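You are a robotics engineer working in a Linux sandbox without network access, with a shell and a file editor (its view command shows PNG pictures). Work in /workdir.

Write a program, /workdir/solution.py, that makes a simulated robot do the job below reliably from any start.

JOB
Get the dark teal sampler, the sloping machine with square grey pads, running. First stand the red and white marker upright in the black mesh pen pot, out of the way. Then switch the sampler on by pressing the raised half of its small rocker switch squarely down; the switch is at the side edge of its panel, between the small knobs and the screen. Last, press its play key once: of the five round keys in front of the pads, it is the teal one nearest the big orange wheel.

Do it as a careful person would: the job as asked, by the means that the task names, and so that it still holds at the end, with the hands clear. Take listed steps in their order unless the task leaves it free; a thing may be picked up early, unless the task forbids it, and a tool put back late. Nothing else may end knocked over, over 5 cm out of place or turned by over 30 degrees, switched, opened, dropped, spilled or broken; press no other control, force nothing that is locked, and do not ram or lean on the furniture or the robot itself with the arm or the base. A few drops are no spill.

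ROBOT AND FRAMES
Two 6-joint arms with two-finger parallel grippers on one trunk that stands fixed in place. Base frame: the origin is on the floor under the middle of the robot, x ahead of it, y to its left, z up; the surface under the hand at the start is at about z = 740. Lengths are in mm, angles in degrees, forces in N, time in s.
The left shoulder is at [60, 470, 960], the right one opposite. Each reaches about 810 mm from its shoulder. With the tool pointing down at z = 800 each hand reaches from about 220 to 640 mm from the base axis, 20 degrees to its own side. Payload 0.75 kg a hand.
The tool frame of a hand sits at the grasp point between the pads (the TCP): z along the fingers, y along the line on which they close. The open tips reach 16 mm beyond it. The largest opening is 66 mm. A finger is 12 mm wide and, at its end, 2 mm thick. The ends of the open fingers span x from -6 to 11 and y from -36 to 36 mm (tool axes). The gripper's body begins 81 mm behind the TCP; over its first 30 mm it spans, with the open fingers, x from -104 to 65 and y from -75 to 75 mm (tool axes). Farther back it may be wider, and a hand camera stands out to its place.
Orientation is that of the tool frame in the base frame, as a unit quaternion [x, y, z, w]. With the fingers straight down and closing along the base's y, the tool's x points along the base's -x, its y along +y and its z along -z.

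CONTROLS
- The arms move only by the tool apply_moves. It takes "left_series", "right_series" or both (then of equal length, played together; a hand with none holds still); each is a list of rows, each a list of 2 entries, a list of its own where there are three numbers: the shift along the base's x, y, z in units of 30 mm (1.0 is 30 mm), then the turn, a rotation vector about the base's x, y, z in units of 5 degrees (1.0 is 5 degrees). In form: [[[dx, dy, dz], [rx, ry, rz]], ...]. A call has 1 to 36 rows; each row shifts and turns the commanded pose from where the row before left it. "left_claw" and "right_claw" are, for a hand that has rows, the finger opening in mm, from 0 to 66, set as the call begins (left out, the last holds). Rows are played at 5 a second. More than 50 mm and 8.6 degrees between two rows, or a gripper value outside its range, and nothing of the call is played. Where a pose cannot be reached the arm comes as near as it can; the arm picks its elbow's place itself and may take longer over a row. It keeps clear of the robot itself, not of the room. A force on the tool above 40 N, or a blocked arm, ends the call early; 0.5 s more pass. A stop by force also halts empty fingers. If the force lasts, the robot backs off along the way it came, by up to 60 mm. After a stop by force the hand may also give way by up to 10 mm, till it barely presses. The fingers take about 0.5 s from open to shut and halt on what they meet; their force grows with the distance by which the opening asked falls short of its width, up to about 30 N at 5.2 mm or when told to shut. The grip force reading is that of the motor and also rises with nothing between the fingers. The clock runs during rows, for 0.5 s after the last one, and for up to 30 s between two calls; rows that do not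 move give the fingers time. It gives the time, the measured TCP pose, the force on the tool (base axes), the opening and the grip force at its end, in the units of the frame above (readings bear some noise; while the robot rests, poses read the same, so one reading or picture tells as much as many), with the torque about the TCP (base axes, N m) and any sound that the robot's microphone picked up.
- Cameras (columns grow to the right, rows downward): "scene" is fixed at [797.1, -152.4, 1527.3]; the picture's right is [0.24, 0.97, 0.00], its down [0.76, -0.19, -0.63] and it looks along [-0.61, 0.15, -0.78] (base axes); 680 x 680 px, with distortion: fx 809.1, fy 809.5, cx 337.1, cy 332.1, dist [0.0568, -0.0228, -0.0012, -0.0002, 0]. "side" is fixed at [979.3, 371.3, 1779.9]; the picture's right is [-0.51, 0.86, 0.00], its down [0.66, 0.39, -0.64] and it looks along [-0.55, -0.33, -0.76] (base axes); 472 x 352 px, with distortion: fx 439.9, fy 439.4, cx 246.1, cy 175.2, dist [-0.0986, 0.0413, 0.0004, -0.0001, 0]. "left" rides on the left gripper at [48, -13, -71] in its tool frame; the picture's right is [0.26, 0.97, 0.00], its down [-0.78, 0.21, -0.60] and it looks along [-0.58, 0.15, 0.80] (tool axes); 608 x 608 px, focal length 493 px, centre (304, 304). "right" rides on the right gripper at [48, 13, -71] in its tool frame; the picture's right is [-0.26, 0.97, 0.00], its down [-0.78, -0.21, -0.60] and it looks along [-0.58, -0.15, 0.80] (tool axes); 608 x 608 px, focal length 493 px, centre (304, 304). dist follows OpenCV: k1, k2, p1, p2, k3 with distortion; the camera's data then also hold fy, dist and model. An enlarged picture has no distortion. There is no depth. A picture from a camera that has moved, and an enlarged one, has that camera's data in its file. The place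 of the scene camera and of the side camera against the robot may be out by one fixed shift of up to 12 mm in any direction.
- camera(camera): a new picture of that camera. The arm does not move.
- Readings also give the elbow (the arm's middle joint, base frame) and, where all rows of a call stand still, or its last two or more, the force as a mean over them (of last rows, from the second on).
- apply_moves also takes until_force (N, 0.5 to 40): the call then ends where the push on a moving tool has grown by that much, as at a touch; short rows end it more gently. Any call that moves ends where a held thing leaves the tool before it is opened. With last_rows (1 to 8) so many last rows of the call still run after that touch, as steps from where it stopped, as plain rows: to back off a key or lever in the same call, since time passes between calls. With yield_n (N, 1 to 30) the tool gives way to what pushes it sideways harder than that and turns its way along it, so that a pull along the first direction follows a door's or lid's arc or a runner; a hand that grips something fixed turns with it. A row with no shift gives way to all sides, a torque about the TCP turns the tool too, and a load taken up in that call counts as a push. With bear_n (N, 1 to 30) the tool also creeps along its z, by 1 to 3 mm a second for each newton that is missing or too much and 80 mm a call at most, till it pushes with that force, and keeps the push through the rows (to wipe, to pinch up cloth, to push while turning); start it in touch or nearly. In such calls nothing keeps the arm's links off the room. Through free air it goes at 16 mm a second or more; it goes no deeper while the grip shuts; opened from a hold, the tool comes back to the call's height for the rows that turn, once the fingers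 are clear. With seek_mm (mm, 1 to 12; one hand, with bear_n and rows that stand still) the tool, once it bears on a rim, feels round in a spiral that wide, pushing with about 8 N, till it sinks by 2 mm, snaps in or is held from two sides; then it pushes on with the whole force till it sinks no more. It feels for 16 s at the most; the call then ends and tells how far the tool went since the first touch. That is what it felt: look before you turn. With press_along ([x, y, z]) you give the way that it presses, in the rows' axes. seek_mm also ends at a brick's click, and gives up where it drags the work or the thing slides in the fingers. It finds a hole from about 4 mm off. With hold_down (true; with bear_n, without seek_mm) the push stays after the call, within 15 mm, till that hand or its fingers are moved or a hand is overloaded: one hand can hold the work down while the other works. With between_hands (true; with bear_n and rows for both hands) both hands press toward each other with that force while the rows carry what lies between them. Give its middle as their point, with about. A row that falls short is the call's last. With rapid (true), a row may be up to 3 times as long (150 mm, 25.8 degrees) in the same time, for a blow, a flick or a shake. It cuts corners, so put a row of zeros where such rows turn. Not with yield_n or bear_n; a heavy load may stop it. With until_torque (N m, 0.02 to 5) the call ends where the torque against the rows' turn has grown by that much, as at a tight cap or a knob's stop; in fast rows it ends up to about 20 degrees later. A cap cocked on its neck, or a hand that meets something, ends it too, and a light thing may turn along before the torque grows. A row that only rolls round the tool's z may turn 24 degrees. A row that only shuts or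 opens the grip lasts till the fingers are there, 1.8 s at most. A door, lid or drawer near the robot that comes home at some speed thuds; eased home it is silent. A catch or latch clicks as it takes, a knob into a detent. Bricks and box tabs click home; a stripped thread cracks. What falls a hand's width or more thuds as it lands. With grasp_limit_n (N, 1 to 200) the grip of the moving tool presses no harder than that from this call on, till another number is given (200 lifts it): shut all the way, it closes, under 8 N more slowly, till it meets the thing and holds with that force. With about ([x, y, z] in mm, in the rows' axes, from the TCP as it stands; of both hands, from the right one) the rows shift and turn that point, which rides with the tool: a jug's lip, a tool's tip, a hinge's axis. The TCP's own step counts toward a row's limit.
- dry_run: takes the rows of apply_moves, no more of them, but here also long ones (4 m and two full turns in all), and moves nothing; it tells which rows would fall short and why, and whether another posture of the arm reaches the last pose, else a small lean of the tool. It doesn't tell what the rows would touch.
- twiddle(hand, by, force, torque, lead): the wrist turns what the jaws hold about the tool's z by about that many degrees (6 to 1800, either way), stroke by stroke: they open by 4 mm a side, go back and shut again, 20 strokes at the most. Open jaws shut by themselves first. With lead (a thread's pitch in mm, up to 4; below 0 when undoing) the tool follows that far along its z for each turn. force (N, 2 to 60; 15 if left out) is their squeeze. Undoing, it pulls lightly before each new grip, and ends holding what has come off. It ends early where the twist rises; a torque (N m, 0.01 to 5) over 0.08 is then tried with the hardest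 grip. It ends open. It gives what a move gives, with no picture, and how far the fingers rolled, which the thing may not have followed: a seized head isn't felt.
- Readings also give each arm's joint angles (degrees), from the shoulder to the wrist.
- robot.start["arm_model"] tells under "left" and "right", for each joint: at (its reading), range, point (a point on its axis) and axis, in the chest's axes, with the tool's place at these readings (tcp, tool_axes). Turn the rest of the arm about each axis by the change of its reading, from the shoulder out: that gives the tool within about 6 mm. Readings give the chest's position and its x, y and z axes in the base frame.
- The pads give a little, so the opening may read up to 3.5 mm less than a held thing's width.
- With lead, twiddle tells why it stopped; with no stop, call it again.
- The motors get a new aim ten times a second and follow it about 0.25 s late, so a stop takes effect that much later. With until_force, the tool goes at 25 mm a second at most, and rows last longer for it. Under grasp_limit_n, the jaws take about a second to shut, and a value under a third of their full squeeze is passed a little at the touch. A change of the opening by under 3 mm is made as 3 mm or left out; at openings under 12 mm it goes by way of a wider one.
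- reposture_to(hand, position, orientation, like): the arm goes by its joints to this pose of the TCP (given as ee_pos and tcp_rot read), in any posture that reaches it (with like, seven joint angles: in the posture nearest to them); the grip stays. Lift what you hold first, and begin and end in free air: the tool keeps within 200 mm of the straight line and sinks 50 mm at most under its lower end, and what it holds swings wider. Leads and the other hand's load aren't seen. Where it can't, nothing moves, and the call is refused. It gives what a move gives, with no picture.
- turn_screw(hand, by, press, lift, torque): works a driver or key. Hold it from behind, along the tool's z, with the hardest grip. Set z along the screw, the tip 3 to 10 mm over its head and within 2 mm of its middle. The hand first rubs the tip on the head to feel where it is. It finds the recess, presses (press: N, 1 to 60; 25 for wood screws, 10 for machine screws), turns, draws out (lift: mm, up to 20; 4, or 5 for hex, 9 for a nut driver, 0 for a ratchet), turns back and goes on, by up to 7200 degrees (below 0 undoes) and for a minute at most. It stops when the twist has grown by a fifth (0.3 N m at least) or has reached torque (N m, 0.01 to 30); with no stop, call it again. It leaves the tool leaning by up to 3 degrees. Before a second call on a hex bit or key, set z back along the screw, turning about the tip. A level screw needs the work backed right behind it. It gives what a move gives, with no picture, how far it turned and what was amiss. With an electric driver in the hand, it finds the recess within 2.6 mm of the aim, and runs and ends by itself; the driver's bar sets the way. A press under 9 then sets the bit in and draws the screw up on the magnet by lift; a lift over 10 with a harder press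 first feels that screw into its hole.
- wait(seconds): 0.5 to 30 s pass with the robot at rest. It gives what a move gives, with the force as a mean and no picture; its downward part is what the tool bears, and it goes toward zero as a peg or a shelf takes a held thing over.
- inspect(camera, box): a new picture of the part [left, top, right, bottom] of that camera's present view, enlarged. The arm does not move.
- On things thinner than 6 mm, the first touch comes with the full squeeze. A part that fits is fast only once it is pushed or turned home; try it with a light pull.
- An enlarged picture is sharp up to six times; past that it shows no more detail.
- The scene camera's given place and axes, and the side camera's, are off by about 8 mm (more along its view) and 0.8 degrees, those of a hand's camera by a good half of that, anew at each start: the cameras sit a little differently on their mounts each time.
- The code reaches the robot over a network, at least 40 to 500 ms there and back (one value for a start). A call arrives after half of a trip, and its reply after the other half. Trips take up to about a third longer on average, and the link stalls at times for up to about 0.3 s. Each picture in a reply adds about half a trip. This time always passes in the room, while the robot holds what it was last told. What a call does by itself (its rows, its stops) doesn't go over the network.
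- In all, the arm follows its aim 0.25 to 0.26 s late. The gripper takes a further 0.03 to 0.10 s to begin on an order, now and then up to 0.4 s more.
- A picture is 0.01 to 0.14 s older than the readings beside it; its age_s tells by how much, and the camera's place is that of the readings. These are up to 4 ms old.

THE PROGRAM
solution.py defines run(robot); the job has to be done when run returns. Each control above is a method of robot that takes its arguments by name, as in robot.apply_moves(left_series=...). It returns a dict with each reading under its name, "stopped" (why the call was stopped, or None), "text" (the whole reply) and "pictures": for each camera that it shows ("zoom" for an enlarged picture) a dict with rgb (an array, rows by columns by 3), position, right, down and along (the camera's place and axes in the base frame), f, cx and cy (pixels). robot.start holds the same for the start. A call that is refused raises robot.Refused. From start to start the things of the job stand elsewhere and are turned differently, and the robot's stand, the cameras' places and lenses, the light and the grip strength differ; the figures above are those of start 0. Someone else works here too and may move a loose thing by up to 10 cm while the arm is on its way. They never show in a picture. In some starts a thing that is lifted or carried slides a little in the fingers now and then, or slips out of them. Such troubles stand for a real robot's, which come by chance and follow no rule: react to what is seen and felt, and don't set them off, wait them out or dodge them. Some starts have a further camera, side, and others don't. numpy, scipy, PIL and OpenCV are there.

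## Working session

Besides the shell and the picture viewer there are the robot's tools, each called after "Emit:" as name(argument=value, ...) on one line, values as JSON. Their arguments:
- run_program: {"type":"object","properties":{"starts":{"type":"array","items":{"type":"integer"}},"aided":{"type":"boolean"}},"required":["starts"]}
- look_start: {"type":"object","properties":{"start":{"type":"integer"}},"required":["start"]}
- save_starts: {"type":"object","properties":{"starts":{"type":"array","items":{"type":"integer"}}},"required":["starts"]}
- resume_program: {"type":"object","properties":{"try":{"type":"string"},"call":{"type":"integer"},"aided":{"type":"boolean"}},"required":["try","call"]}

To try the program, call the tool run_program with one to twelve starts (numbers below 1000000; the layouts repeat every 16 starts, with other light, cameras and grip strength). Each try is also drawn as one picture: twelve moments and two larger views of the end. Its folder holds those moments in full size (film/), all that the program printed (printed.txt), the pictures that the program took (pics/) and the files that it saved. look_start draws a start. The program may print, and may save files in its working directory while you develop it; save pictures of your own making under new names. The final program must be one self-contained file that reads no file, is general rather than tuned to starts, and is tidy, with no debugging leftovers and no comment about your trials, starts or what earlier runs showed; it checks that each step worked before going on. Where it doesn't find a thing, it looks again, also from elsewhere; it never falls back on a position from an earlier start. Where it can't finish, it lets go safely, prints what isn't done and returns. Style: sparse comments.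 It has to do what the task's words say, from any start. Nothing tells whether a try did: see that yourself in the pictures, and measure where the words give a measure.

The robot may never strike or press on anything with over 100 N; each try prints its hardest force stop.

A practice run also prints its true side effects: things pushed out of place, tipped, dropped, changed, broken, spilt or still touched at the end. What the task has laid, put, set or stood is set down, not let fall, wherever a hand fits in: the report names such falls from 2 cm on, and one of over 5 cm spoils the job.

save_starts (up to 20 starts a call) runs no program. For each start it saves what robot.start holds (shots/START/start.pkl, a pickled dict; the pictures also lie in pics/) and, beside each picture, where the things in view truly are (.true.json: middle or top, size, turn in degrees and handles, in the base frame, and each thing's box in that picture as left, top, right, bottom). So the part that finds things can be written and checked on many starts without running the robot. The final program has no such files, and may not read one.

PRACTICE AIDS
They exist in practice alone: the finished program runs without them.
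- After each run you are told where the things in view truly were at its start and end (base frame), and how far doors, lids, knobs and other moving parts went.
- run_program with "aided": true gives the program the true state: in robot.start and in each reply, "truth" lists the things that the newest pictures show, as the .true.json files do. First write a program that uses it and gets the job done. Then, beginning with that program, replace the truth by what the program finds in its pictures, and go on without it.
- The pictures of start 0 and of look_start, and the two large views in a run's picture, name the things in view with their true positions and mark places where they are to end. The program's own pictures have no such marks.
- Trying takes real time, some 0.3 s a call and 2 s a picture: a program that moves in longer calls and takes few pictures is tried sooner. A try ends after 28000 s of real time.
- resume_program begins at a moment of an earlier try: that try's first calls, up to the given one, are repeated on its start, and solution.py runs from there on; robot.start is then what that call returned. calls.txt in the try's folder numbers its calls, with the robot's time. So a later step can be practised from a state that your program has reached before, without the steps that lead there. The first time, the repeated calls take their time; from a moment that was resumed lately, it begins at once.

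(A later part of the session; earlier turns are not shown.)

Emit:
run_program(starts=[6,11,12,7,4,14], aided=true)

```text
start 6: the program ran to its end; ended at 214 s after 81 calls; force stops 0; side effects: none; picture: runs/027_start6/film.png
truly, at the start (base frame, mm): marker pen middle [303.0, 91.0, 749.0], turned 87.0 degrees; sampler power switch middle [568.0, 17.0, 822.0], turned to -12.0 degrees (shut -12.0, open 12.0); sampler play key middle [514.0, -196.0, 807.0], slid to -0.0 (shut 0.0, open 2.0); pen pot middle [238.0, 241.0, 789.0], turned -136.0 degrees; drinking glass middle [466.0, 236.0, 799.0], turned -90.0 degrees; sampler record gain knob middle [513.0, -8.0, 823.0], turned to 135.0 degrees (shut 0.0, open 270.0); sampler tempo wheel middle [464.0, -50.0, 814.0], turned to 90.0 degrees (shut 0.0, open 270.0); sampler bar key middle [466.0, -96.0, 806.0], slid to -0.0 (shut 0.0, open 2.0); sampler step key middle [475.0, -116.0, 806.0], slid to -0.0 (shut 0.0, open 2.0); sampler volume knob middle [529.0, -42.0, 823.0], turned to 135.0 degrees (shut 0.0, open 270.0); sampler loop key middle [490.0, -85.0, 808.0], slid to -0.0 (shut 0.0, open 2.0); sampler tap key middle [485.0, -135.0, 806.0], slid to -0.0 (shut 0.0, open 2.0); midi keyboard high a key middle [581.0, 169.0, 794.0], turned to -0.0 degrees (shut 0.0, open 3.0); sampler song key middle [499.0, -105.0, 808.0], slid to -0.0 (shut 0.0, open 2.0); midi keyboard high g key middle [581.0, 193.0, 794.0], turned to -0.0 degrees (shut 0.0, open 3.0); midi keyboard high b key middle [587.0, 144.0, 794.0], turned to -0.0 degrees (shut 0.0, open 3.0)
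truly, at the end (base frame, mm): marker pen middle [241.0, 241.0, 811.0], turned 85.0 degrees; sampler power switch middle [568.0, 17.0, 823.0], turned to 12.0 degrees (shut -12.0, open 12.0); sampler play key middle [514.0, -196.0, 807.0], slid to -0.0 (shut 0.0, open 2.0); computer mouse scroll wheel middle [342.0, 371.0, 767.0], turned to -0.0 degrees (shut 0.0, open 360.0); computer mouse middle [315.0, 369.0, 761.0], turned -92.0 degrees; charging pad middle [412.0, 450.0, 745.0], turned -90.0 degrees; computer keyboard close bracket key middle [328.0, 597.0, 751.0], slid to -0.0 (shut 0.0, open 2.0); computer keyboard delete key middle [349.0, 601.0, 753.0], slid to -0.0 (shut 0.0, open 2.0); computer keyboard up key middle [287.0, 589.0, 748.0], slid to -0.0 (shut 0.0, open 2.0); computer keyboard enter key middle [306.0, 604.0, 750.0], slid to -0.0 (shut 0.0, open 2.0); computer keyboard right key middle [266.0, 585.0, 747.0], slid to -0.0 (shut 0.0, open 2.0); computer keyboard open bracket key middle [324.0, 618.0, 751.0], slid to -0.0 (shut 0.0, open 2.0); computer keyboard minus key middle [345.0, 622.0, 753.0], slid to -0.0 (shut 0.0, open 2.0); midi keyboard middle d key middle [576.0, 428.0, 794.0], turned to -0.0 degrees (shut 0.0, open 3.0); computer keyboard slash key middle [283.0, 610.0, 748.0], slid to -0.0 (shut 0.0, open 2.0); pen pot middle [238.0, 241.0, 789.0], turned -136.0 degrees
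truly, parts that move: sampler power switch turns from -12 (shut) to 12 (open) degrees: -12 at the start, -12 to 12 on the way, 12 at the end; sampler play key slides from 0 (shut) to 2 (open) mm: -0 at the start, -0 to 2 on the way, -0 at the end; sampler record gain knob turns from 0 (shut) to 270 (open) degrees: 135 at the start, 135 to 135 on the way, 135 at the end; sampler tempo wheel turns from 0 (shut) to 270 (open) degrees: 90 at the start, 90 to 90 on the way, 90 at the end; sampler bar key slides from 0 (shut) to 2 (open) mm: -0 at the start, -0 to -0 on the way, -0 at the end; sampler step key slides from 0 (shut) to 2 (open) mm: -0 at the start, -0 to -0 on the way, -0 at the end; sampler volume knob turns from 0 (shut) to 270 (open) degrees: 135 at the start, 135 to 135 on the way, 135 at the end; sampler loop key slides from 0 (shut) to 2 (open) mm: -0 at the start, -0 to -0 on the way, -0 at the end
press l 7 clicks 1
press r 5 clicks 1
Done: the marker stands in the pot, the sampler is on and its play key was pressed.
calls 82 pics 24 cpu 13

start 11: the program ran to its end; ended at 261 s after 108 calls; force stops 1, the hardest at 40 N; side effects: none; picture: runs/027_start11/film.png
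truly, at the start (base frame, mm): marker pen middle [325.0, 118.0, 749.0], turned -151.0 degrees; pen pot top [398.0, 262.0, 744.0], turned -150.0 degrees; sampler power switch middle [618.0, 17.0, 822.0], turned to -12.0 degrees (shut -12.0, open 12.0); sampler play key middle [564.0, -196.0, 807.0], slid to -0.0 (shut 0.0, open 2.0); sampler tempo wheel middle [514.0, -50.0, 814.0], turned to 90.0 degrees (shut 0.0, open 270.0); sampler bar key middle [516.0, -96.0, 806.0], slid to -0.0 (shut 0.0, open 2.0); sampler step key middle [525.0, -116.0, 806.0], slid to -0.0 (shut 0.0, open 2.0); pen pot middle [398.0, 262.0, 789.0], turned -150.0 degrees; sampler loop key middle [540.0, -85.0, 808.0], slid to -0.0 (shut 0.0, open 2.0); sampler tap key middle [535.0, -135.0, 806.0], slid to -0.0 (shut 0.0, open 2.0); sampler song key middle [549.0, -105.0, 808.0], slid to -0.0 (shut 0.0, open 2.0); sampler record gain knob middle [563.0, -8.0, 823.0], turned to 135.0 degrees (shut 0.0, open 270.0); sampler undo key middle [544.0, -155.0, 806.0], slid to -0.0 (shut 0.0, open 2.0); sampler trim key middle [558.0, -125.0, 808.0], slid to -0.0 (shut 0.0, open 2.0); sampler volume knob middle [579.0, -42.0, 823.0], turned to 135.0 degrees (shut 0.0, open 270.0); sampler load key middle [567.0, -144.0, 808.0], slid to -0.0 (shut 0.0, open 2.0)
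truly, at the end (base frame, mm): marker pen middle [409.0, 281.0, 811.0], turned -115.0 degrees; sampler power switch middle [618.0, 17.0, 823.0], turned to 12.0 degrees (shut -12.0, open 12.0); sampler play key middle [564.0, -196.0, 807.0], slid to -0.0 (shut 0.0, open 2.0); computer mouse scroll wheel middle [392.0, 371.0, 767.0], turned to -0.0 degrees (shut 0.0, open 360.0); computer mouse middle [365.0, 369.0, 761.0], turned -92.0 degrees; computer keyboard right key middle [316.0, 585.0, 747.0], slid to -0.0 (shut 0.0, open 2.0); computer keyboard up key middle [337.0, 589.0, 748.0], slid to -0.0 (shut 0.0, open 2.0); charging pad middle [462.0, 450.0, 745.0], turned -90.0 degrees; computer keyboard close bracket key middle [378.0, 597.0, 751.0], slid to -0.0 (shut 0.0, open 2.0); computer keyboard enter key middle [356.0, 604.0, 750.0], slid to -0.0 (shut 0.0, open 2.0); pen pot middle [399.0, 262.0, 789.0], turned -150.0 degrees; computer keyboard delete key middle [399.0, 601.0, 753.0], slid to -0.0 (shut 0.0, open 2.0); computer keyboard down key middle [312.0, 606.0, 747.0], slid to -0.0 (shut 0.0, open 2.0); computer keyboard slash key middle [333.0, 610.0, 748.0], slid to -0.0 (shut 0.0, open 2.0); computer keyboard open bracket key middle [374.0, 618.0, 751.0], slid to -0.0 (shut 0.0, open 2.0); computer keyboard minus key middle [395.0, 622.0, 753.0], slid to -0.0 (shut 0.0, open 2.0)
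truly, parts that move: sampler power switch turns from -12 (shut) to 12 (open) degrees: -12 at the start, -12 to 12 on the way, 12 at the end; sampler play key slides from 0 (shut) to 2 (open) mm: -0 at the start, -0 to 2 on the way, -0 at the end; sampler tempo wheel turns from 0 (shut) to 270 (open) degrees: 90 at the start, 90 to 90 on the way, 90 at the end; sampler bar key slides from 0 (shut) to 2 (open) mm: -0 at the start, -0 to -0 on the way, -0 at the end; sampler step key slides from 0 (shut) to 2 (open) mm: -0 at the start, -0 to -0 on the way, -0 at the end; sampler loop key slides from 0 (shut) to 2 (open) mm: -0 at the start, -0 to -0 on the way, -0 at the end; sampler tap key slides from 0 (shut) to 2 (open) mm: -0 at the start, -0 to -0 on the way, -0 at the end; sampler song key slides from 0 (shut) to 2 (open) mm: -0 at the start, -0 to -0 on the way, -0 at the end
stop: stopped in row 9 (left hand): the force on the tool passed its limit a elbow 56
lost in check_hold
press l 7 clicks 1
press r 5 clicks 1
Done: the marker stands in the pot, the sampler is on and its play key was pressed.
calls 109 pics 36 cpu 16

start 12: the program ran to its end; ended at 183 s after 75 calls; force stops 0; side effects: none; picture: runs/027_start12/film.png
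truly, at the start (base frame, mm): marker pen middle [324.0, 140.0, 749.0], turned 63.0 degrees; sampler power switch middle [618.0, 67.0, 822.0], turned to -12.0 degrees (shut -12.0, open 12.0); sampler play key middle [564.0, -146.0, 807.0], slid to -0.0 (shut 0.0, open 2.0); pen pot middle [283.0, 266.0, 789.0], turned -171.0 degrees; sampler bar key middle [516.0, -46.0, 806.0], slid to -0.0 (shut 0.0, open 2.0); drinking glass middle [516.0, 286.0, 799.0], turned -90.0 degrees; sampler step key middle [525.0, -66.0, 806.0], slid to -0.0 (shut 0.0, open 2.0); sampler tempo wheel middle [514.0, 0.0, 814.0], turned to 90.0 degrees (shut 0.0, open 270.0); sampler tap key middle [535.0, -85.0, 806.0], slid to -0.0 (shut 0.0, open 2.0); sampler undo key middle [544.0, -105.0, 806.0], slid to -0.0 (shut 0.0, open 2.0); sampler loop key middle [540.0, -35.0, 808.0], slid to -0.0 (shut 0.0, open 2.0); sampler song key middle [549.0, -55.0, 808.0], slid to -0.0 (shut 0.0, open 2.0); sampler trim key middle [558.0, -75.0, 808.0], slid to -0.0 (shut 0.0, open 2.0); sampler load key middle [567.0, -94.0, 808.0], slid to -0.0 (shut 0.0, open 2.0); computer mouse scroll wheel middle [392.0, 421.0, 767.0], turned to -0.0 degrees (shut 0.0, open 360.0); computer mouse middle [365.0, 419.0, 761.0], turned -92.0 degrees
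truly, at the end (base frame, mm): marker pen middle [283.0, 262.0, 811.0], turned 83.0 degrees; sampler power switch middle [618.0, 67.0, 823.0], turned to 12.0 degrees (shut -12.0, open 12.0); sampler play key middle [564.0, -146.0, 807.0], slid to -0.0 (shut 0.0, open 2.0); computer mouse scroll wheel middle [392.0, 421.0, 767.0], turned to -0.0 degrees (shut 0.0, open 360.0); computer mouse middle [365.0, 419.0, 761.0], turned -92.0 degrees; pen pot middle [283.0, 266.0, 789.0], turned -171.0 degrees; charging pad middle [462.0, 500.0, 745.0], turned -90.0 degrees; drinking glass middle [516.0, 286.0, 799.0], turned -90.0 degrees; computer keyboard right key middle [316.0, 635.0, 747.0], slid to -0.0 (shut 0.0, open 2.0); computer keyboard up key middle [337.0, 639.0, 748.0], slid to -0.0 (shut 0.0, open 2.0); pad controller pad eleven middle [518.0, -554.0, 762.0], slid to -0.0 (shut 0.0, open 2.0); computer keyboard close bracket key middle [378.0, 647.0, 751.0], slid to -0.0 (shut 0.0, open 2.0); computer keyboard enter key middle [356.0, 654.0, 750.0], slid to -0.0 (shut 0.0, open 2.0); computer keyboard delete key middle [399.0, 651.0, 753.0], slid to -0.0 (shut 0.0, open 2.0); computer keyboard down key middle [312.0, 656.0, 747.0], slid to -0.0 (shut 0.0, open 2.0); computer keyboard slash key middle [333.0, 660.0, 748.0], slid to -0.0 (shut 0.0, open 2.0)
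truly, parts that move: sampler power switch turns from -12 (shut) to 12 (open) degrees: -12 at the start, -12 to 12 on the way, 12 at the end; sampler play key slides from 0 (shut) to 2 (open) mm: -0 at the start, -0 to 2 on the way, -0 at the end; sampler bar key slides from 0 (shut) to 2 (open) mm: -0 at the start, -0 to -0 on the way, -0 at the end; sampler step key slides from 0 (shut) to 2 (open) mm: -0 at the start, -0 to -0 on the way, -0 at the end; sampler tempo wheel turns from 0 (shut) to 270 (open) degrees: 90 at the start, 90 to 90 on the way, 90 at the end; sampler tap key slides from 0 (shut) to 2 (open) mm: -0 at the start, -0 to -0 on the way, -0 at the end; sampler undo key slides from 0 (shut) to 2 (open) mm: -0 at the start, -0 to -0 on the way, -0 at the end; sampler loop key slides from 0 (shut) to 2 (open) mm: -0 at the start, -0 to -0 on the way, -0 at the end
press l 7 clicks 1
press r 5 clicks 1
Done: the marker stands in the pot, the sampler is on and its play key was pressed.
calls 76 pics 25 cpu 10

start 7: the program ran to its end; ended at 216 s after 75 calls; force stops 0; side effects: none; picture: runs/027_start7/film.png
truly, at the start (base frame, mm): marker pen middle [354.0, 106.0, 749.0], turned 163.0 degrees; sampler power switch middle [618.0, -33.0, 822.0], turned to -12.0 degrees (shut -12.0, open 12.0); sampler play key middle [564.0, -246.0, 807.0], slid to -0.0 (shut 0.0, open 2.0); sampler tempo wheel middle [514.0, -100.0, 814.0], turned to 90.0 degrees (shut 0.0, open 270.0); sampler bar key middle [516.0, -146.0, 806.0], slid to -0.0 (shut 0.0, open 2.0); sampler step key middle [525.0, -166.0, 806.0], slid to -0.0 (shut 0.0, open 2.0); sampler tap key middle [535.0, -186.0, 806.0], slid to -0.0 (shut 0.0, open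 2.0); sampler loop key middle [539.0, -135.0, 808.0], slid to -0.0 (shut 0.0, open 2.0); sampler song key middle [549.0, -155.0, 808.0], slid to -0.0 (shut 0.0, open 2.0); sampler undo key middle [544.0, -206.0, 806.0], slid to -0.0 (shut 0.0, open 2.0); sampler trim key middle [558.0, -175.0, 808.0], slid to -0.0 (shut 0.0, open 2.0); sampler load key middle [567.0, -195.0, 808.0], slid to -0.0 (shut 0.0, open 2.0); sampler record gain knob middle [563.0, -59.0, 823.0], turned to 135.0 degrees (shut 0.0, open 270.0); pen pot middle [246.0, 290.0, 789.0], turned 100.0 degrees; sampler volume knob middle [579.0, -92.0, 823.0], turned to 135.0 degrees (shut 0.0, open 270.0); sampler attack slider middle [588.0, -127.0, 820.0], slid to 8.0 (shut 0.0, open 50.0)
truly, at the end (base frame, mm): marker pen middle [250.0, 293.0, 811.0], turned 103.0 degrees; pen pot top [246.0, 290.0, 744.0], turned 100.0 degrees; sampler power switch middle [618.0, -33.0, 823.0], turned to 12.0 degrees (shut -12.0, open 12.0); sampler play key middle [564.0, -246.0, 807.0], slid to -0.0 (shut 0.0, open 2.0); computer mouse scroll wheel middle [392.0, 320.0, 767.0], turned to -0.0 degrees (shut 0.0, open 360.0); computer keyboard up key middle [337.0, 539.0, 748.0], slid to -0.0 (shut 0.0, open 2.0); computer keyboard right key middle [316.0, 535.0, 747.0], slid to -0.0 (shut 0.0, open 2.0); pen pot middle [246.0, 290.0, 789.0], turned 100.0 degrees; computer keyboard close bracket key middle [378.0, 547.0, 751.0], slid to -0.0 (shut 0.0, open 2.0); computer keyboard enter key middle [356.0, 554.0, 750.0], slid to -0.0 (shut 0.0, open 2.0); computer mouse middle [365.0, 319.0, 761.0], turned -92.0 degrees; computer keyboard slash key middle [333.0, 560.0, 748.0], slid to -0.0 (shut 0.0, open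 2.0); computer keyboard down key middle [312.0, 556.0, 747.0], slid to -0.0 (shut 0.0, open 2.0); computer keyboard delete key middle [399.0, 551.0, 753.0], slid to -0.0 (shut 0.0, open 2.0); computer keyboard open bracket key middle [374.0, 568.0, 751.0], slid to -0.0 (shut 0.0, open 2.0); computer keyboard minus key middle [395.0, 572.0, 753.0], slid to -0.0 (shut 0.0, open 2.0)
truly, parts that move: sampler power switch turns from -12 (shut) to 12 (open) degrees: -12 at the start, -12 to 12 on the way, 12 at the end; sampler play key slides from 0 (shut) to 2 (open) mm: -0 at the start, -0 to 2 on the way, -0 at the end; sampler tempo wheel turns from 0 (shut) to 270 (open) degrees: 90 at the start, 90 to 90 on the way, 90 at the end; sampler bar key slides from 0 (shut) to 2 (open) mm: -0 at the start, -0 to -0 on the way, -0 at the end; sampler step key slides from 0 (shut) to 2 (open) mm: -0 at the start, -0 to -0 on the way, -0 at the end; sampler tap key slides from 0 (shut) to 2 (open) mm: -0 at the start, -0 to -0 on the way, -0 at the end; sampler loop key slides from 0 (shut) to 2 (open) mm: -0 at the start, -0 to -0 on the way, -0 at the end; sampler song key slides from 0 (shut) to 2 (open) mm: -0 at the start, -0 to -0 on the way, -0 at the end
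press r 7 clicks 1
press r 5 clicks 3
Done: the marker stands in the pot, the sampler is on and its play key was pressed.
calls 76 pics 24 cpu 14

start 4: the program ran to its end; ended at 133 s after 67 calls; force stops 0; side effects: none; picture: runs/027_start4/film.png
truly, at the start (base frame, mm): marker pen middle [288.0, -66.0, 749.0], turned 31.0 degrees; sampler power switch middle [484.0, -389.0, 822.0], turned to -12.0 degrees (shut -12.0, open 12.0); sampler play key middle [296.0, -502.0, 807.0], slid to -0.0 (shut 0.0, open 2.0); looper track four key middle [577.0, -573.0, 993.0], slid to -0.0 (shut 0.0, open 2.0); sampler decay slider middle [384.0, -457.0, 819.0], slid to 4.0 (shut 0.0, open 50.0); sampler attack slider middle [397.0, -434.0, 820.0], slid to 8.0 (shut 0.0, open 50.0); sampler filter slider middle [400.0, -491.0, 822.0], slid to 30.0 (shut 0.0, open 50.0); sampler volume knob middle [415.0, -404.0, 823.0], turned to 135.0 degrees (shut 0.0, open 270.0); sampler tune knob middle [462.0, -421.0, 828.0], turned to 135.0 degrees (shut 0.0, open 270.0); looper track three key middle [640.0, -503.0, 993.0], slid to -0.0 (shut 0.0, open 2.0); sampler song key middle [349.0, -427.0, 808.0], slid to -0.0 (shut 0.0, open 2.0); sampler trim key middle [342.0, -447.0, 808.0], slid to -0.0 (shut 0.0, open 2.0); sampler record gain knob middle [428.0, -369.0, 823.0], turned to 135.0 degrees (shut 0.0, open 270.0); sampler loop key middle [357.0, -406.0, 808.0], slid to -0.0 (shut 0.0, open 2.0); sampler load key middle [334.0, -468.0, 808.0], slid to -0.0 (shut 0.0, open 2.0); sampler decay reset key middle [456.0, -484.0, 820.0], slid to -0.0 (shut 0.0, open 2.0)
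truly, at the end (base frame, mm): marker pen middle [526.0, -60.0, 809.0], turned -22.0 degrees; pen pot top [513.0, -55.0, 744.0], turned 41.0 degrees; sampler power switch middle [485.0, -390.0, 823.0], turned to 12.0 degrees (shut -12.0, open 12.0); sampler play key middle [296.0, -502.0, 807.0], slid to -0.0 (shut 0.0, open 2.0); sampler decay slider middle [384.0, -457.0, 819.0], slid to 4.0 (shut 0.0, open 50.0); sampler filter slider middle [400.0, -491.0, 822.0], slid to 30.0 (shut 0.0, open 50.0); sampler attack slider middle [397.0, -434.0, 820.0], slid to 8.0 (shut 0.0, open 50.0); sampler load key middle [334.0, -468.0, 808.0], slid to -0.0 (shut 0.0, open 2.0); sampler trim key middle [342.0, -447.0, 808.0], slid to -0.0 (shut 0.0, open 2.0); sampler pad one middle [342.0, -519.0, 812.0], slid to -0.0 (shut 0.0, open 2.0); sampler song key middle [349.0, -427.0, 808.0], slid to -0.0 (shut 0.0, open 2.0); sampler undo key middle [310.0, -459.0, 806.0], slid to -0.0 (shut 0.0, open 2.0); sampler tap key middle [318.0, -438.0, 806.0], slid to -0.0 (shut 0.0, open 2.0); sampler volume knob middle [415.0, -404.0, 823.0], turned to 135.0 degrees (shut 0.0, open 270.0); sampler step key middle [325.0, -418.0, 806.0], slid to -0.0 (shut 0.0, open 2.0); sampler loop key middle [357.0, -406.0, 808.0], slid to -0.0 (shut 0.0, open 2.0)
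truly, parts that move: sampler power switch turns from -12 (shut) to 12 (open) degrees: -12 at the start, -12 to 12 on the way, 12 at the end; sampler play key slides from 0 (shut) to 2 (open) mm: -0 at the start, -0 to 2 on the way, -0 at the end; looper track four key slides from 0 (shut) to 2 (open) mm: -0 at the start, -0 to -0 on the way, -0 at the end; sampler decay slider slides from 0 (shut) to 50 (open) mm: 4 at the start, 4 to 4 on the way, 4 at the end; sampler attack slider slides from 0 (shut) to 50 (open) mm: 8 at the start, 8 to 8 on the way, 8 at the end; sampler filter slider slides from 0 (shut) to 50 (open) mm: 30 at the start, 30 to 30 on the way, 30 at the end; sampler volume knob turns from 0 (shut) to 270 (open) degrees: 135 at the start, 135 to 135 on the way, 135 at the end; sampler tune knob turns from 0 (shut) to 270 (open) degrees: 135 at the start, 135 to 135 on the way, 135 at the end
press r 7 clicks 1
press r 5 clicks 1
Done: the marker stands in the pot, the sampler is on and its play key was pressed.
calls 68 pics 23 cpu 7

start 14: the program ran to its end; ended at 197 s after 75 calls; force stops 0; side effects: none; picture: runs/027_start14/film.png
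truly, at the start (base frame, mm): marker pen middle [277.0, 17.0, 749.0], turned 55.0 degrees; pen pot top [310.0, 177.0, 744.0], turned 7.0 degrees; sampler power switch middle [568.0, -33.0, 822.0], turned to -12.0 degrees (shut -12.0, open 12.0); sampler play key middle [514.0, -246.0, 807.0], slid to -0.0 (shut 0.0, open 2.0); pen pot middle [310.0, 177.0, 789.0], turned 7.0 degrees; sampler bar key middle [466.0, -146.0, 806.0], slid to -0.0 (shut 0.0, open 2.0); sampler step key middle [475.0, -166.0, 806.0], slid to -0.0 (shut 0.0, open 2.0); sampler tap key middle [485.0, -186.0, 806.0], slid to -0.0 (shut 0.0, open 2.0); sampler tempo wheel middle [464.0, -100.0, 814.0], turned to 90.0 degrees (shut 0.0, open 270.0); sampler undo key middle [494.0, -205.0, 806.0], slid to -0.0 (shut 0.0, open 2.0); sampler loop key middle [489.0, -135.0, 808.0], slid to -0.0 (shut 0.0, open 2.0); sampler song key middle [499.0, -155.0, 808.0], slid to -0.0 (shut 0.0, open 2.0); sampler trim key middle [508.0, -175.0, 808.0], slid to -0.0 (shut 0.0, open 2.0); sampler load key middle [517.0, -195.0, 808.0], slid to -0.0 (shut 0.0, open 2.0); drinking glass middle [466.0, 186.0, 799.0], turned -90.0 degrees; sampler decay slider middle [545.0, -152.0, 819.0], slid to 4.0 (shut 0.0, open 50.0)
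truly, at the end (base frame, mm): marker pen middle [320.0, 193.0, 811.0], turned 66.0 degrees; pen pot top [310.0, 177.0, 744.0], turned 7.0 degrees; sampler power switch middle [568.0, -33.0, 823.0], turned to 12.0 degrees (shut -12.0, open 12.0); sampler play key middle [514.0, -246.0, 807.0], slid to -0.0 (shut 0.0, open 2.0); computer mouse scroll wheel middle [342.0, 320.0, 767.0], turned to -0.0 degrees (shut 0.0, open 360.0); computer keyboard close bracket key middle [328.0, 547.0, 751.0], slid to -0.0 (shut 0.0, open 2.0); computer keyboard delete key middle [349.0, 551.0, 753.0], slid to -0.0 (shut 0.0, open 2.0); computer mouse middle [315.0, 319.0, 761.0], turned -92.0 degrees; charging pad middle [412.0, 400.0, 745.0], turned -90.0 degrees; computer keyboard up key middle [287.0, 539.0, 748.0], slid to -0.0 (shut 0.0, open 2.0); computer keyboard enter key middle [306.0, 554.0, 750.0], slid to -0.0 (shut 0.0, open 2.0); computer keyboard right key middle [266.0, 535.0, 747.0], slid to -0.0 (shut 0.0, open 2.0); computer keyboard open bracket key middle [324.0, 568.0, 751.0], slid to -0.0 (shut 0.0, open 2.0); computer keyboard minus key middle [345.0, 572.0, 753.0], slid to -0.0 (shut 0.0, open 2.0); computer keyboard slash key middle [283.0, 560.0, 748.0], slid to -0.0 (shut 0.0, open 2.0); computer keyboard down key middle [262.0, 556.0, 747.0], slid to -0.0 (shut 0.0, open 2.0)
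truly, parts that move: sampler power switch turns from -12 (shut) to 12 (open) degrees: -12 at the start, -12 to 12 on the way, 12 at the end; sampler play key slides from 0 (shut) to 2 (open) mm: -0 at the start, -0 to 2 on the way, -0 at the end; sampler bar key slides from 0 (shut) to 2 (open) mm: -0 at the start, -0 to -0 on the way, -0 at the end; sampler step key slides from 0 (shut) to 2 (open) mm: -0 at the start, -0 to -0 on the way, -0 at the end; sampler tap key slides from 0 (shut) to 2 (open) mm: -0 at the start, -0 to -0 on the way, -0 at the end; sampler tempo wheel turns from 0 (shut) to 270 (open) degrees: 90 at the start, 90 to 90 on the way, 90 at the end; sampler undo key slides from 0 (shut) to 2 (open) mm: -0 at the start, -0 to -0 on the way, -0 at the end; sampler loop key slides from 0 (shut) to 2 (open) mm: -0 at the start, -0 to -0 on the way, -0 at the end
press r 7 clicks 1
press r 5 clicks 1
Done: the marker stands in the pot, the sampler is on and its play key was pressed.
calls 76 pics 24 cpu 15
```

```bash
cd /workdir; n(){ grep -v "reply \[\]" runs/$1/notes.txt | sed 's/ band .*//' | cut -c1-200; }; n 027_start11 | sed -n '/pick plan/,/press plan/p' | head -70; echo; n 027_start4 | sed -n '/pick plan/,$p' | head -70
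```

```text
#40 t=96 pick plan left 24 [280.3  88.2 757.7] held [-107.   -0.   23.   27.    0.    6.] lean 7
#40 t=96 pick plan right 261 [280.3  88.2 757.7] held [-107.   -0.   23.   27.    0.    6.] lean 7
#40 t=96 pick plan left 24 [280.3  88.2 757.7] held [-107.   -0.   23.   27.    0.    6.] lean 7
#41 t=101 travel l [64.  34.4 87.9 -7.4 65.1 94.9] at [275.8  77.1 816.7] miss [-1.4 -1.3 -0.2]
#42 t=101 MARK 0.95 [318.8 110.2 748.8] ax [-88. -47.   0.] moved [2.8 2.9] m [325. 118. 749.]/-151 p [398. 262. 789.]/-150
#43 t=103 line l [281.5  85.9 779.4] miss [-0.4 -0.1 -0.2] [-0.1 -0.2  0. ] F [0.8, -3.3, 4.4] op 42.0 el 90
#44 t=103 MARK 0.92 [318.8 109.6 748.9] ax [-88. -47.   0.] moved [0.9 0.4] m [325. 118. 749.]/-151 p [398. 262. 789.]/-150
#45 t=105 line l [282.5  89.2 757.7] miss [-0.7 -1.2  1.5] [ 0.  -0.1 -0.2] F [0.7, -4.3, 11.1] op 41.5 el 91
#46 t=105 MARK 0.89 [318.6 110.1 748.7] ax [-88. -47.   0.] moved [0.6 0.6] m [325. 118. 749.]/-151 p [398. 262. 789.]/-150
#48 t=109 reply ['stopped in row 8 (left hand): the held thing left the tool; the commanded pose is now the measured one']
#48 t=109 LOST check_hold
#49 t=110 anchor left True aim-read [ -0.7 -13.9  -3.8  -0.8   0.5  -0.2]
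#50 t=113 travel l [ 40.7  10.4 107.2  33.3  53.4  84.1] at [322.4 127.9 933. ] miss [-0.2 -0.1  1.2]
#51 t=113 find_marker [289.9 102.1 748.2] m [298. 111. 749.]/-147 p [398. 262. 789.]/-150
#51 t=113 pick plan left 29 [327.  123.8 758.4] held [  26.    0.    4. -105.   -0.   37.] lean -7
#51 t=113 pick plan right 291 [256.9  78.6 757.9] held [-108.   -0.   10.   27.    0.   10.] lean 14
#51 t=113 pick plan left 29 [327.  123.8 758.4] held [  26.    0.    4. -105.   -0.   37.] lean -7
#52 t=123 travel l [  45.2   35.8   86.5   13.    68.2 -107.9] at [342.9 125.8 814.9] miss [-0.1  0.3 -1.2]
#53 t=123 MARK 0.94 [291.7 103.2 748.6] ax [-85. -53.   0.] moved [2.1 2.2] m [298. 111. 749.]/-147 p [398. 262. 789.]/-150
#54 t=125 line l [334.6 125.7 779.5] miss [ 0.9  0.3 -0.1] [0.  0.2 0.1] F [4.1, -2.2, 5.3] op 42.0 el 89
#55 t=125 MARK 0.96 [291.8 103.4 748.9] ax [-85. -53.   0.] moved [0.3 0.5] m [298. 111. 749.]/-147 p [398. 262. 789.]/-150
#56 t=127 line l [328.9 125.1 758.4] miss [ 0.7 -0.2  1.9] [-0.2 -0.2 -0.1] F [4.3, -2.3, 9.5] op 41.5 el 90
#57 t=127 MARK 0.96 [291.9 103.5 749.4] ax [-85. -53.   0.] moved [0.7 0.4] m [298. 111. 749.]/-147 p [398. 262. 789.]/-150
#59 t=131 line l [328.8 124.5 858.8] miss [ 0.4 -0.9  1.5] [ 0.1  0.2 -0.4] F [-2.5, 1.6, -8.9] op 15.4 el 87
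#60 t=131 MARK 0.96 [291.5 102.6 851.2] ax [-85. -52.   1.] moved [0.9 0.6] m [298. 110. 850.]/-147 p [398. 262. 789.]/-150
#60 t=131 HOLD [  26.   -0.    4. -105.   -1.   36.] 15.4
#61 t=136 travel l [ 55.1  24.   94.8 -55.2  97.1 -52.9] at [398.6 266.8 975.3] miss [-2.5  1.7 -2.9]
#62 t=136 find_pot [413. 262. 740.] 0.72 m [402. 278. 931.]/-121 p [398. 262. 789.]/-150
#62 t=136 POTSHIFT [-1.  0.  0.] ['side']
#63 t=136 MARK 0.98 [397.3 268.6 931.4] ax [-11. -17. -98.] moved [0.4 2. ] m [402. 278. 931.]/-121 p [398. 262. 789.]/-150
#63 t=136 HOLD [  27.   -0.    4. -104.   -2.   37.] 15.4
#64 t=138 line l [401.2 263.  958.2] miss [ 0.3 -1.  -0.1] [-0.3  0.  -0.2] F [0.3, 0.1, 4.5] op 15.4 el 95
#65 t=140 line l [401.2 263.  878.2] miss [-0.7 -2.1  0.1] [-0.6 -0.   0.2] F [2.0, -4.2, 4.7] op 15.4 el 98
#66 t=140 MARK 0.96 [401.5 263.8 833.1] ax [ -8. -14. -99.] moved [1.4 6. ] m [406. 274. 832.]/-116 p [398. 262. 789.]/-150
#66 t=140 HOLD [  26.    0.    2. -103.   -1.   43.] 15.4
#67 t=142 line l [401.2 263.  855.8] miss [-0.3 -1.6  1.9] [-0.3 -0.1 -0.1] F [-1.4, -0.2, 7.5] op 15.4 el 98
#69 t=146 line l [374.2 216.4 902.1] miss [-1.   0.4  1. ] [-0.2  0.1 -0. ] F [-0.3, 3.4, -9.0] op 41.5 el 91
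#70 t=149 travel l [ 45.4  29.8  64.8 -17.9 113.2 -35.6] at [ 386.6  220.1 1002.4] miss [0.3 0.4 3.9]
#71 t=149 find_pot [396.  254.  739.2] 0.67 m [409. 281. 811.]/-115 p [399. 262. 789.]/-150
#72 t=153 travel l [  49.2   -0.2  106.8  -30.    63.9 -128.5] at [379.9 236.  999.1] miss [-0.2 -0.6 -1.3]
#73 t=153 find_pot [395.  256.  739.2] 0.67 m [409. 281. 811.]/-115 p [399. 262. 789.]/-150
#73 t=153 STANDS True m [409. 281. 811.]/-115 p [399. 262. 789.]/-150
#73 t=153 press plan left 40 [ 45. -34. -83.] [  8.1 -33.   15.4]

#21 t=42 pick plan right 10 [312.2 -33.  758.2] held [-101.   -0.   49.   25.   -0.    0.] lean -0
#21 t=42 pick plan right 10 [312.2 -33.  758.2] held [-101.   -0.   49.   25.   -0.    0.] lean -0
#23 t=54 travel r [  55.8   61.7   37.6    8.4   99.9 -156.4] at [330.1 -21.6 813.6] miss [-0.3 -0.  -0.6]
#24 t=54 MARK 0.94 [276.6 -54.7 749.4] ax [84. 54. -0.] moved [2.2 2.4] m [288. -66. 749.]/31 p [512. -55. 789.]/41
#25 t=55 line r [320.2 -26.9 778.8] miss [ 0.  -1.7 -4. ] [ 0.1 -0.1  0.2] F [17.4, 25.5, -5.9] op 42.0 el 47
#26 t=56 line r [320.2 -26.9 778.8] miss [1.6 2.1 4.3] [ 0.5 -0.2  0.4] F [-17.1, -26.3, 4.1] op 42.0 el 45
#27 t=57 line r [320.2 -26.9 778.8] miss [0.1 0.9 0.7] [ 0.2  0.1 -0.1] F [5.6, 6.3, 4.0] op 42.0 el 46
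#28 t=57 MARK 0.95 [277.  -54.6 749.9] ax [85. 53. -0.] moved [0.7 0.9] m [288. -66. 749.]/31 p [512. -55. 789.]/41
#29 t=59 line r [314.1 -31.2 758.2] miss [0.3 0.5 1.1] [ 0.2  0.  -0.1] F [10.1, 11.8, 7.6] op 41.8 el 50
#30 t=59 MARK 0.95 [277.1 -54.5 750.3] ax [85. 53.  0.] moved [0.4 0.6] m [288. -66. 749.]/31 p [512. -55. 789.]/41
#32 t=63 line r [313.2 -29.8 859.3] miss [-0.4  1.2 -0.6] [0.2 0.3 0.1] F [-1.0, -3.3, -8.7] op 18.8 el 46
#33 t=63 MARK 0.90 [280.4 -50.5 854.6] ax [84. 54.  5.] moved [4.7 9.6] m [285. -63. 849.]/32 p [512. -55. 789.]/41
#33 t=63 HOLD [-97.   1.  45.  26.   0. -10.] 18.8
#34 t=69 travel r [ 60.8  49.   50.2 -65.3  77.5 -85.1] at [503.2 -39.8 973.6] miss [ 0.3  0.5 -2.3]
#35 t=69 find_pot [495. -57. 740.] 0.26 m [517. -57. 929.]/-17 p [512. -55. 789.]/41
#36 t=69 find_pot [518. -52. 740.] 0.46 m [517. -57. 929.]/-17 p [512. -55. 789.]/41
#36 t=69 POTSHIFT [0. 0. 0.] ['scene', 'side']
#37 t=69 MARK 0.89 [508.3 -42.  935. ] ax [ -6.   2. 100.] moved [11.7  2.4] m [517. -57. 929.]/-16 p [512. -55. 789.]/41
#37 t=69 HOLD [-91.   2.  55.  26.   0. -12.] 18.8
#38 t=71 travel r [ 60.6  48.6  48.8 -60.9  77.9 -87.7] at [498.3 -36.  974.5] miss [-0.5  2.6 -1.2]
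#39 t=71 find_pot [528. -52. 740.] 0.24 m [510. -51. 930.]/-18 p [512. -55. 789.]/41
#40 t=71 find_pot [518. -52. 740.] 0.45 m [510. -51. 930.]/-18 p [512. -55. 789.]/41
#40 t=71 POTSHIFT [0. 0. 0.] ['scene', 'side']
#41 t=71 MARK 0.91 [501.4 -37.9 936.6] ax [ -0.   0. 100.] moved [1.2 0.5] m [510. -51. 930.]/-18 p [512. -55. 789.]/41
#41 t=71 HOLD [-90.   2.  56.  26.   0. -12.] 18.8
#42 t=72 line r [498.1 -37.9 955.3] miss [-0.3  0.5  2.8] [ 0.1  0.2 -0.2] F [2.1, 5.8, 5.4] op 18.8 el 50
#43 t=74 line r [498.1 -37.9 875.3] miss [-2.3 -1.5 -0.3] [-0.2  0.2 -0.5] F [-1.2, -2.9, 4.5] op 18.8 el 55
#44 t=74 MARK 0.92 [498.7 -41.7 838. ] ax [ -2.   2. 100.] moved [1.6 1.6] m [508. -56. 830.]/-16 p [512. -55. 789.]/41
#44 t=74 HOLD [-89.   2.  56.  27.   0. -14.] 18.8
#45 t=77 line r [498.1 -37.9 850. ] miss [-0.   0.9  6.4] [-0.1 -0.8  0.4] F [-13.6, -20.5, 10.7] op 18.8 el 55
#47 t=80 line r [449.1 -20.4 900. ] miss [-0.  -4.1 -0.4] [-0.   0.1 -0.1] F [2.6, 1.8, -8.3] op 41.8 el 59
#48 t=82 travel r [  52.6   34.2   56.4  -25.7   74.4 -104.1] at [473.5 -70.8 999. ] miss [ 0.8 -2.4  1.6]
#49 t=82 find_pot [502.  -42.  739.9] 0.57 m [526. -60. 809.]/-22 p [513. -55. 789.]/41
#50 t=86 travel r [  39.2   17.    90.2    5.7   33.  -168.6] at [ 485.  -107.7  985.5] miss [-1.4  0.2 -2.3]
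#51 t=86 find_pot [505.  -34.  739.9] 0.50 m [526. -60. 809.]/-22 p [513. -55. 789.]/41
#51 t=86 STANDS True m [526. -60. 809.]/-22 p [513. -55. 789.]/41
#51 t=86 press plan right 5 [   6.    4. -100.] [  4.6 -34.1  15.4]
#51 t=86 press plan right 5 [   6.    4. -100.] [  4.6 -34.1  15.4]
#52 t=95 travel r [ 18.9  16.9 101.4  -4.9  53.3   9.1] at [ 480.7 -343.   893.3] miss [ 2.  -1.8  2.9]
#53 t=96 line r [ 480.3 -341.7  873.5] miss [ 1.4 -0.1 -1.2] [ 0.2 -0.  -0. ] F [2.5, 1.4, 5.9] op 65.8 el 102
#54 t=97 line r [ 481.6 -342.2  859.6] miss [-0.8 -0.7  1.5] [ 0.1 -0.  -0.5] F [3.5, 1.6, 7.0] op 65.8 el 103
#55 t=98 line r [ 482.7 -342.5  848.6] miss [ 0.1 -0.9 -1.3] [-0.1  0.   0.4] F [2.9, 1.6, 6.4] op 65.8 el 103
#56 t=101 reply ['heard: click']
#57 t=103 line r [ 481.3 -342.9  863.2] miss [-3.7 -1.8 -4.7] [-0.3  0.6  0.3] F [-1.0, -0.8, -10.5] op 65.8 el 104
#58 t=104 line r [ 478.7 -341.2  890.4] miss [-1.8 -0.3 -3.7] [-0.   0.9 -0.3] F [-0.9, -1.5, -10.5] op 65.8 el 101
#58 t=104 CLICKS right 7 1
#59 t=110 travel r [-22.6 -21.  115.3  27.6  74.3  55.7] at [ 357.6 -496.8 1063.8] miss [-2.9  1.8 -1.2]
#60 t=110 GLOW 0.87
#60 t=110 press plan right 6 [-31.  44. -84.] [  8.1 -35.2  15.4]
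#60 t=110 press plan right 6 [-31.  44. -84.] [  8.1 -35.2  15.4]
#61 t=118 travel r [ -26.2   -6.3  139.8   26.1   66.9 -109.2] at [ 266.5 -481.4  884. ] miss [ 2.4 -1.  -0.8]
#62 t=119 line r [ 265.7 -480.9  867.8] miss [ 1.3 -0.9  0.6] [-0.2 -0.  -0. ] F [1.6, -2.5, 8.0] op 65.8 el 140
#63 t=120 line r [ 267.  -481.4  853.9] miss [ 1.2 -0.1 -0.7] [-0.1 -0.4 -0. ] F [2.5, -0.8, 8.7] op 65.8 el 141
#64 t=121 line r [ 268.  -481.7  842.9] miss [ 0.8 -0.6  0.2] [-0.2 -0.3 -0.4] F [2.1, -2.6, 7.5] op 65.8 el 142
#65 t=125 reply ['heard: click']
#66 t=126 line r [ 267.5 -481.9  856.4] miss [-2.4 -0.5 -2. ] [0.  0.8 0. ] F [-1.2, 0.9, -12.3] op 65.8 el 141
#67 t=128 line r [ 264.1 -480.4  884.7] miss [-3.4 -0.  -3.3] [0.  0.8 0.1] F [-0.6, 2.2, -12.0] op 65.8 el 140
#67 t=128 CLICKS right 5 1
#68 t=133 travel r [  5.  -16.5 102.7  -0.   93.9  -0.1] at [ 327.8 -448.8 1080.4] miss [-2.3 -2.2 -4.6]
```

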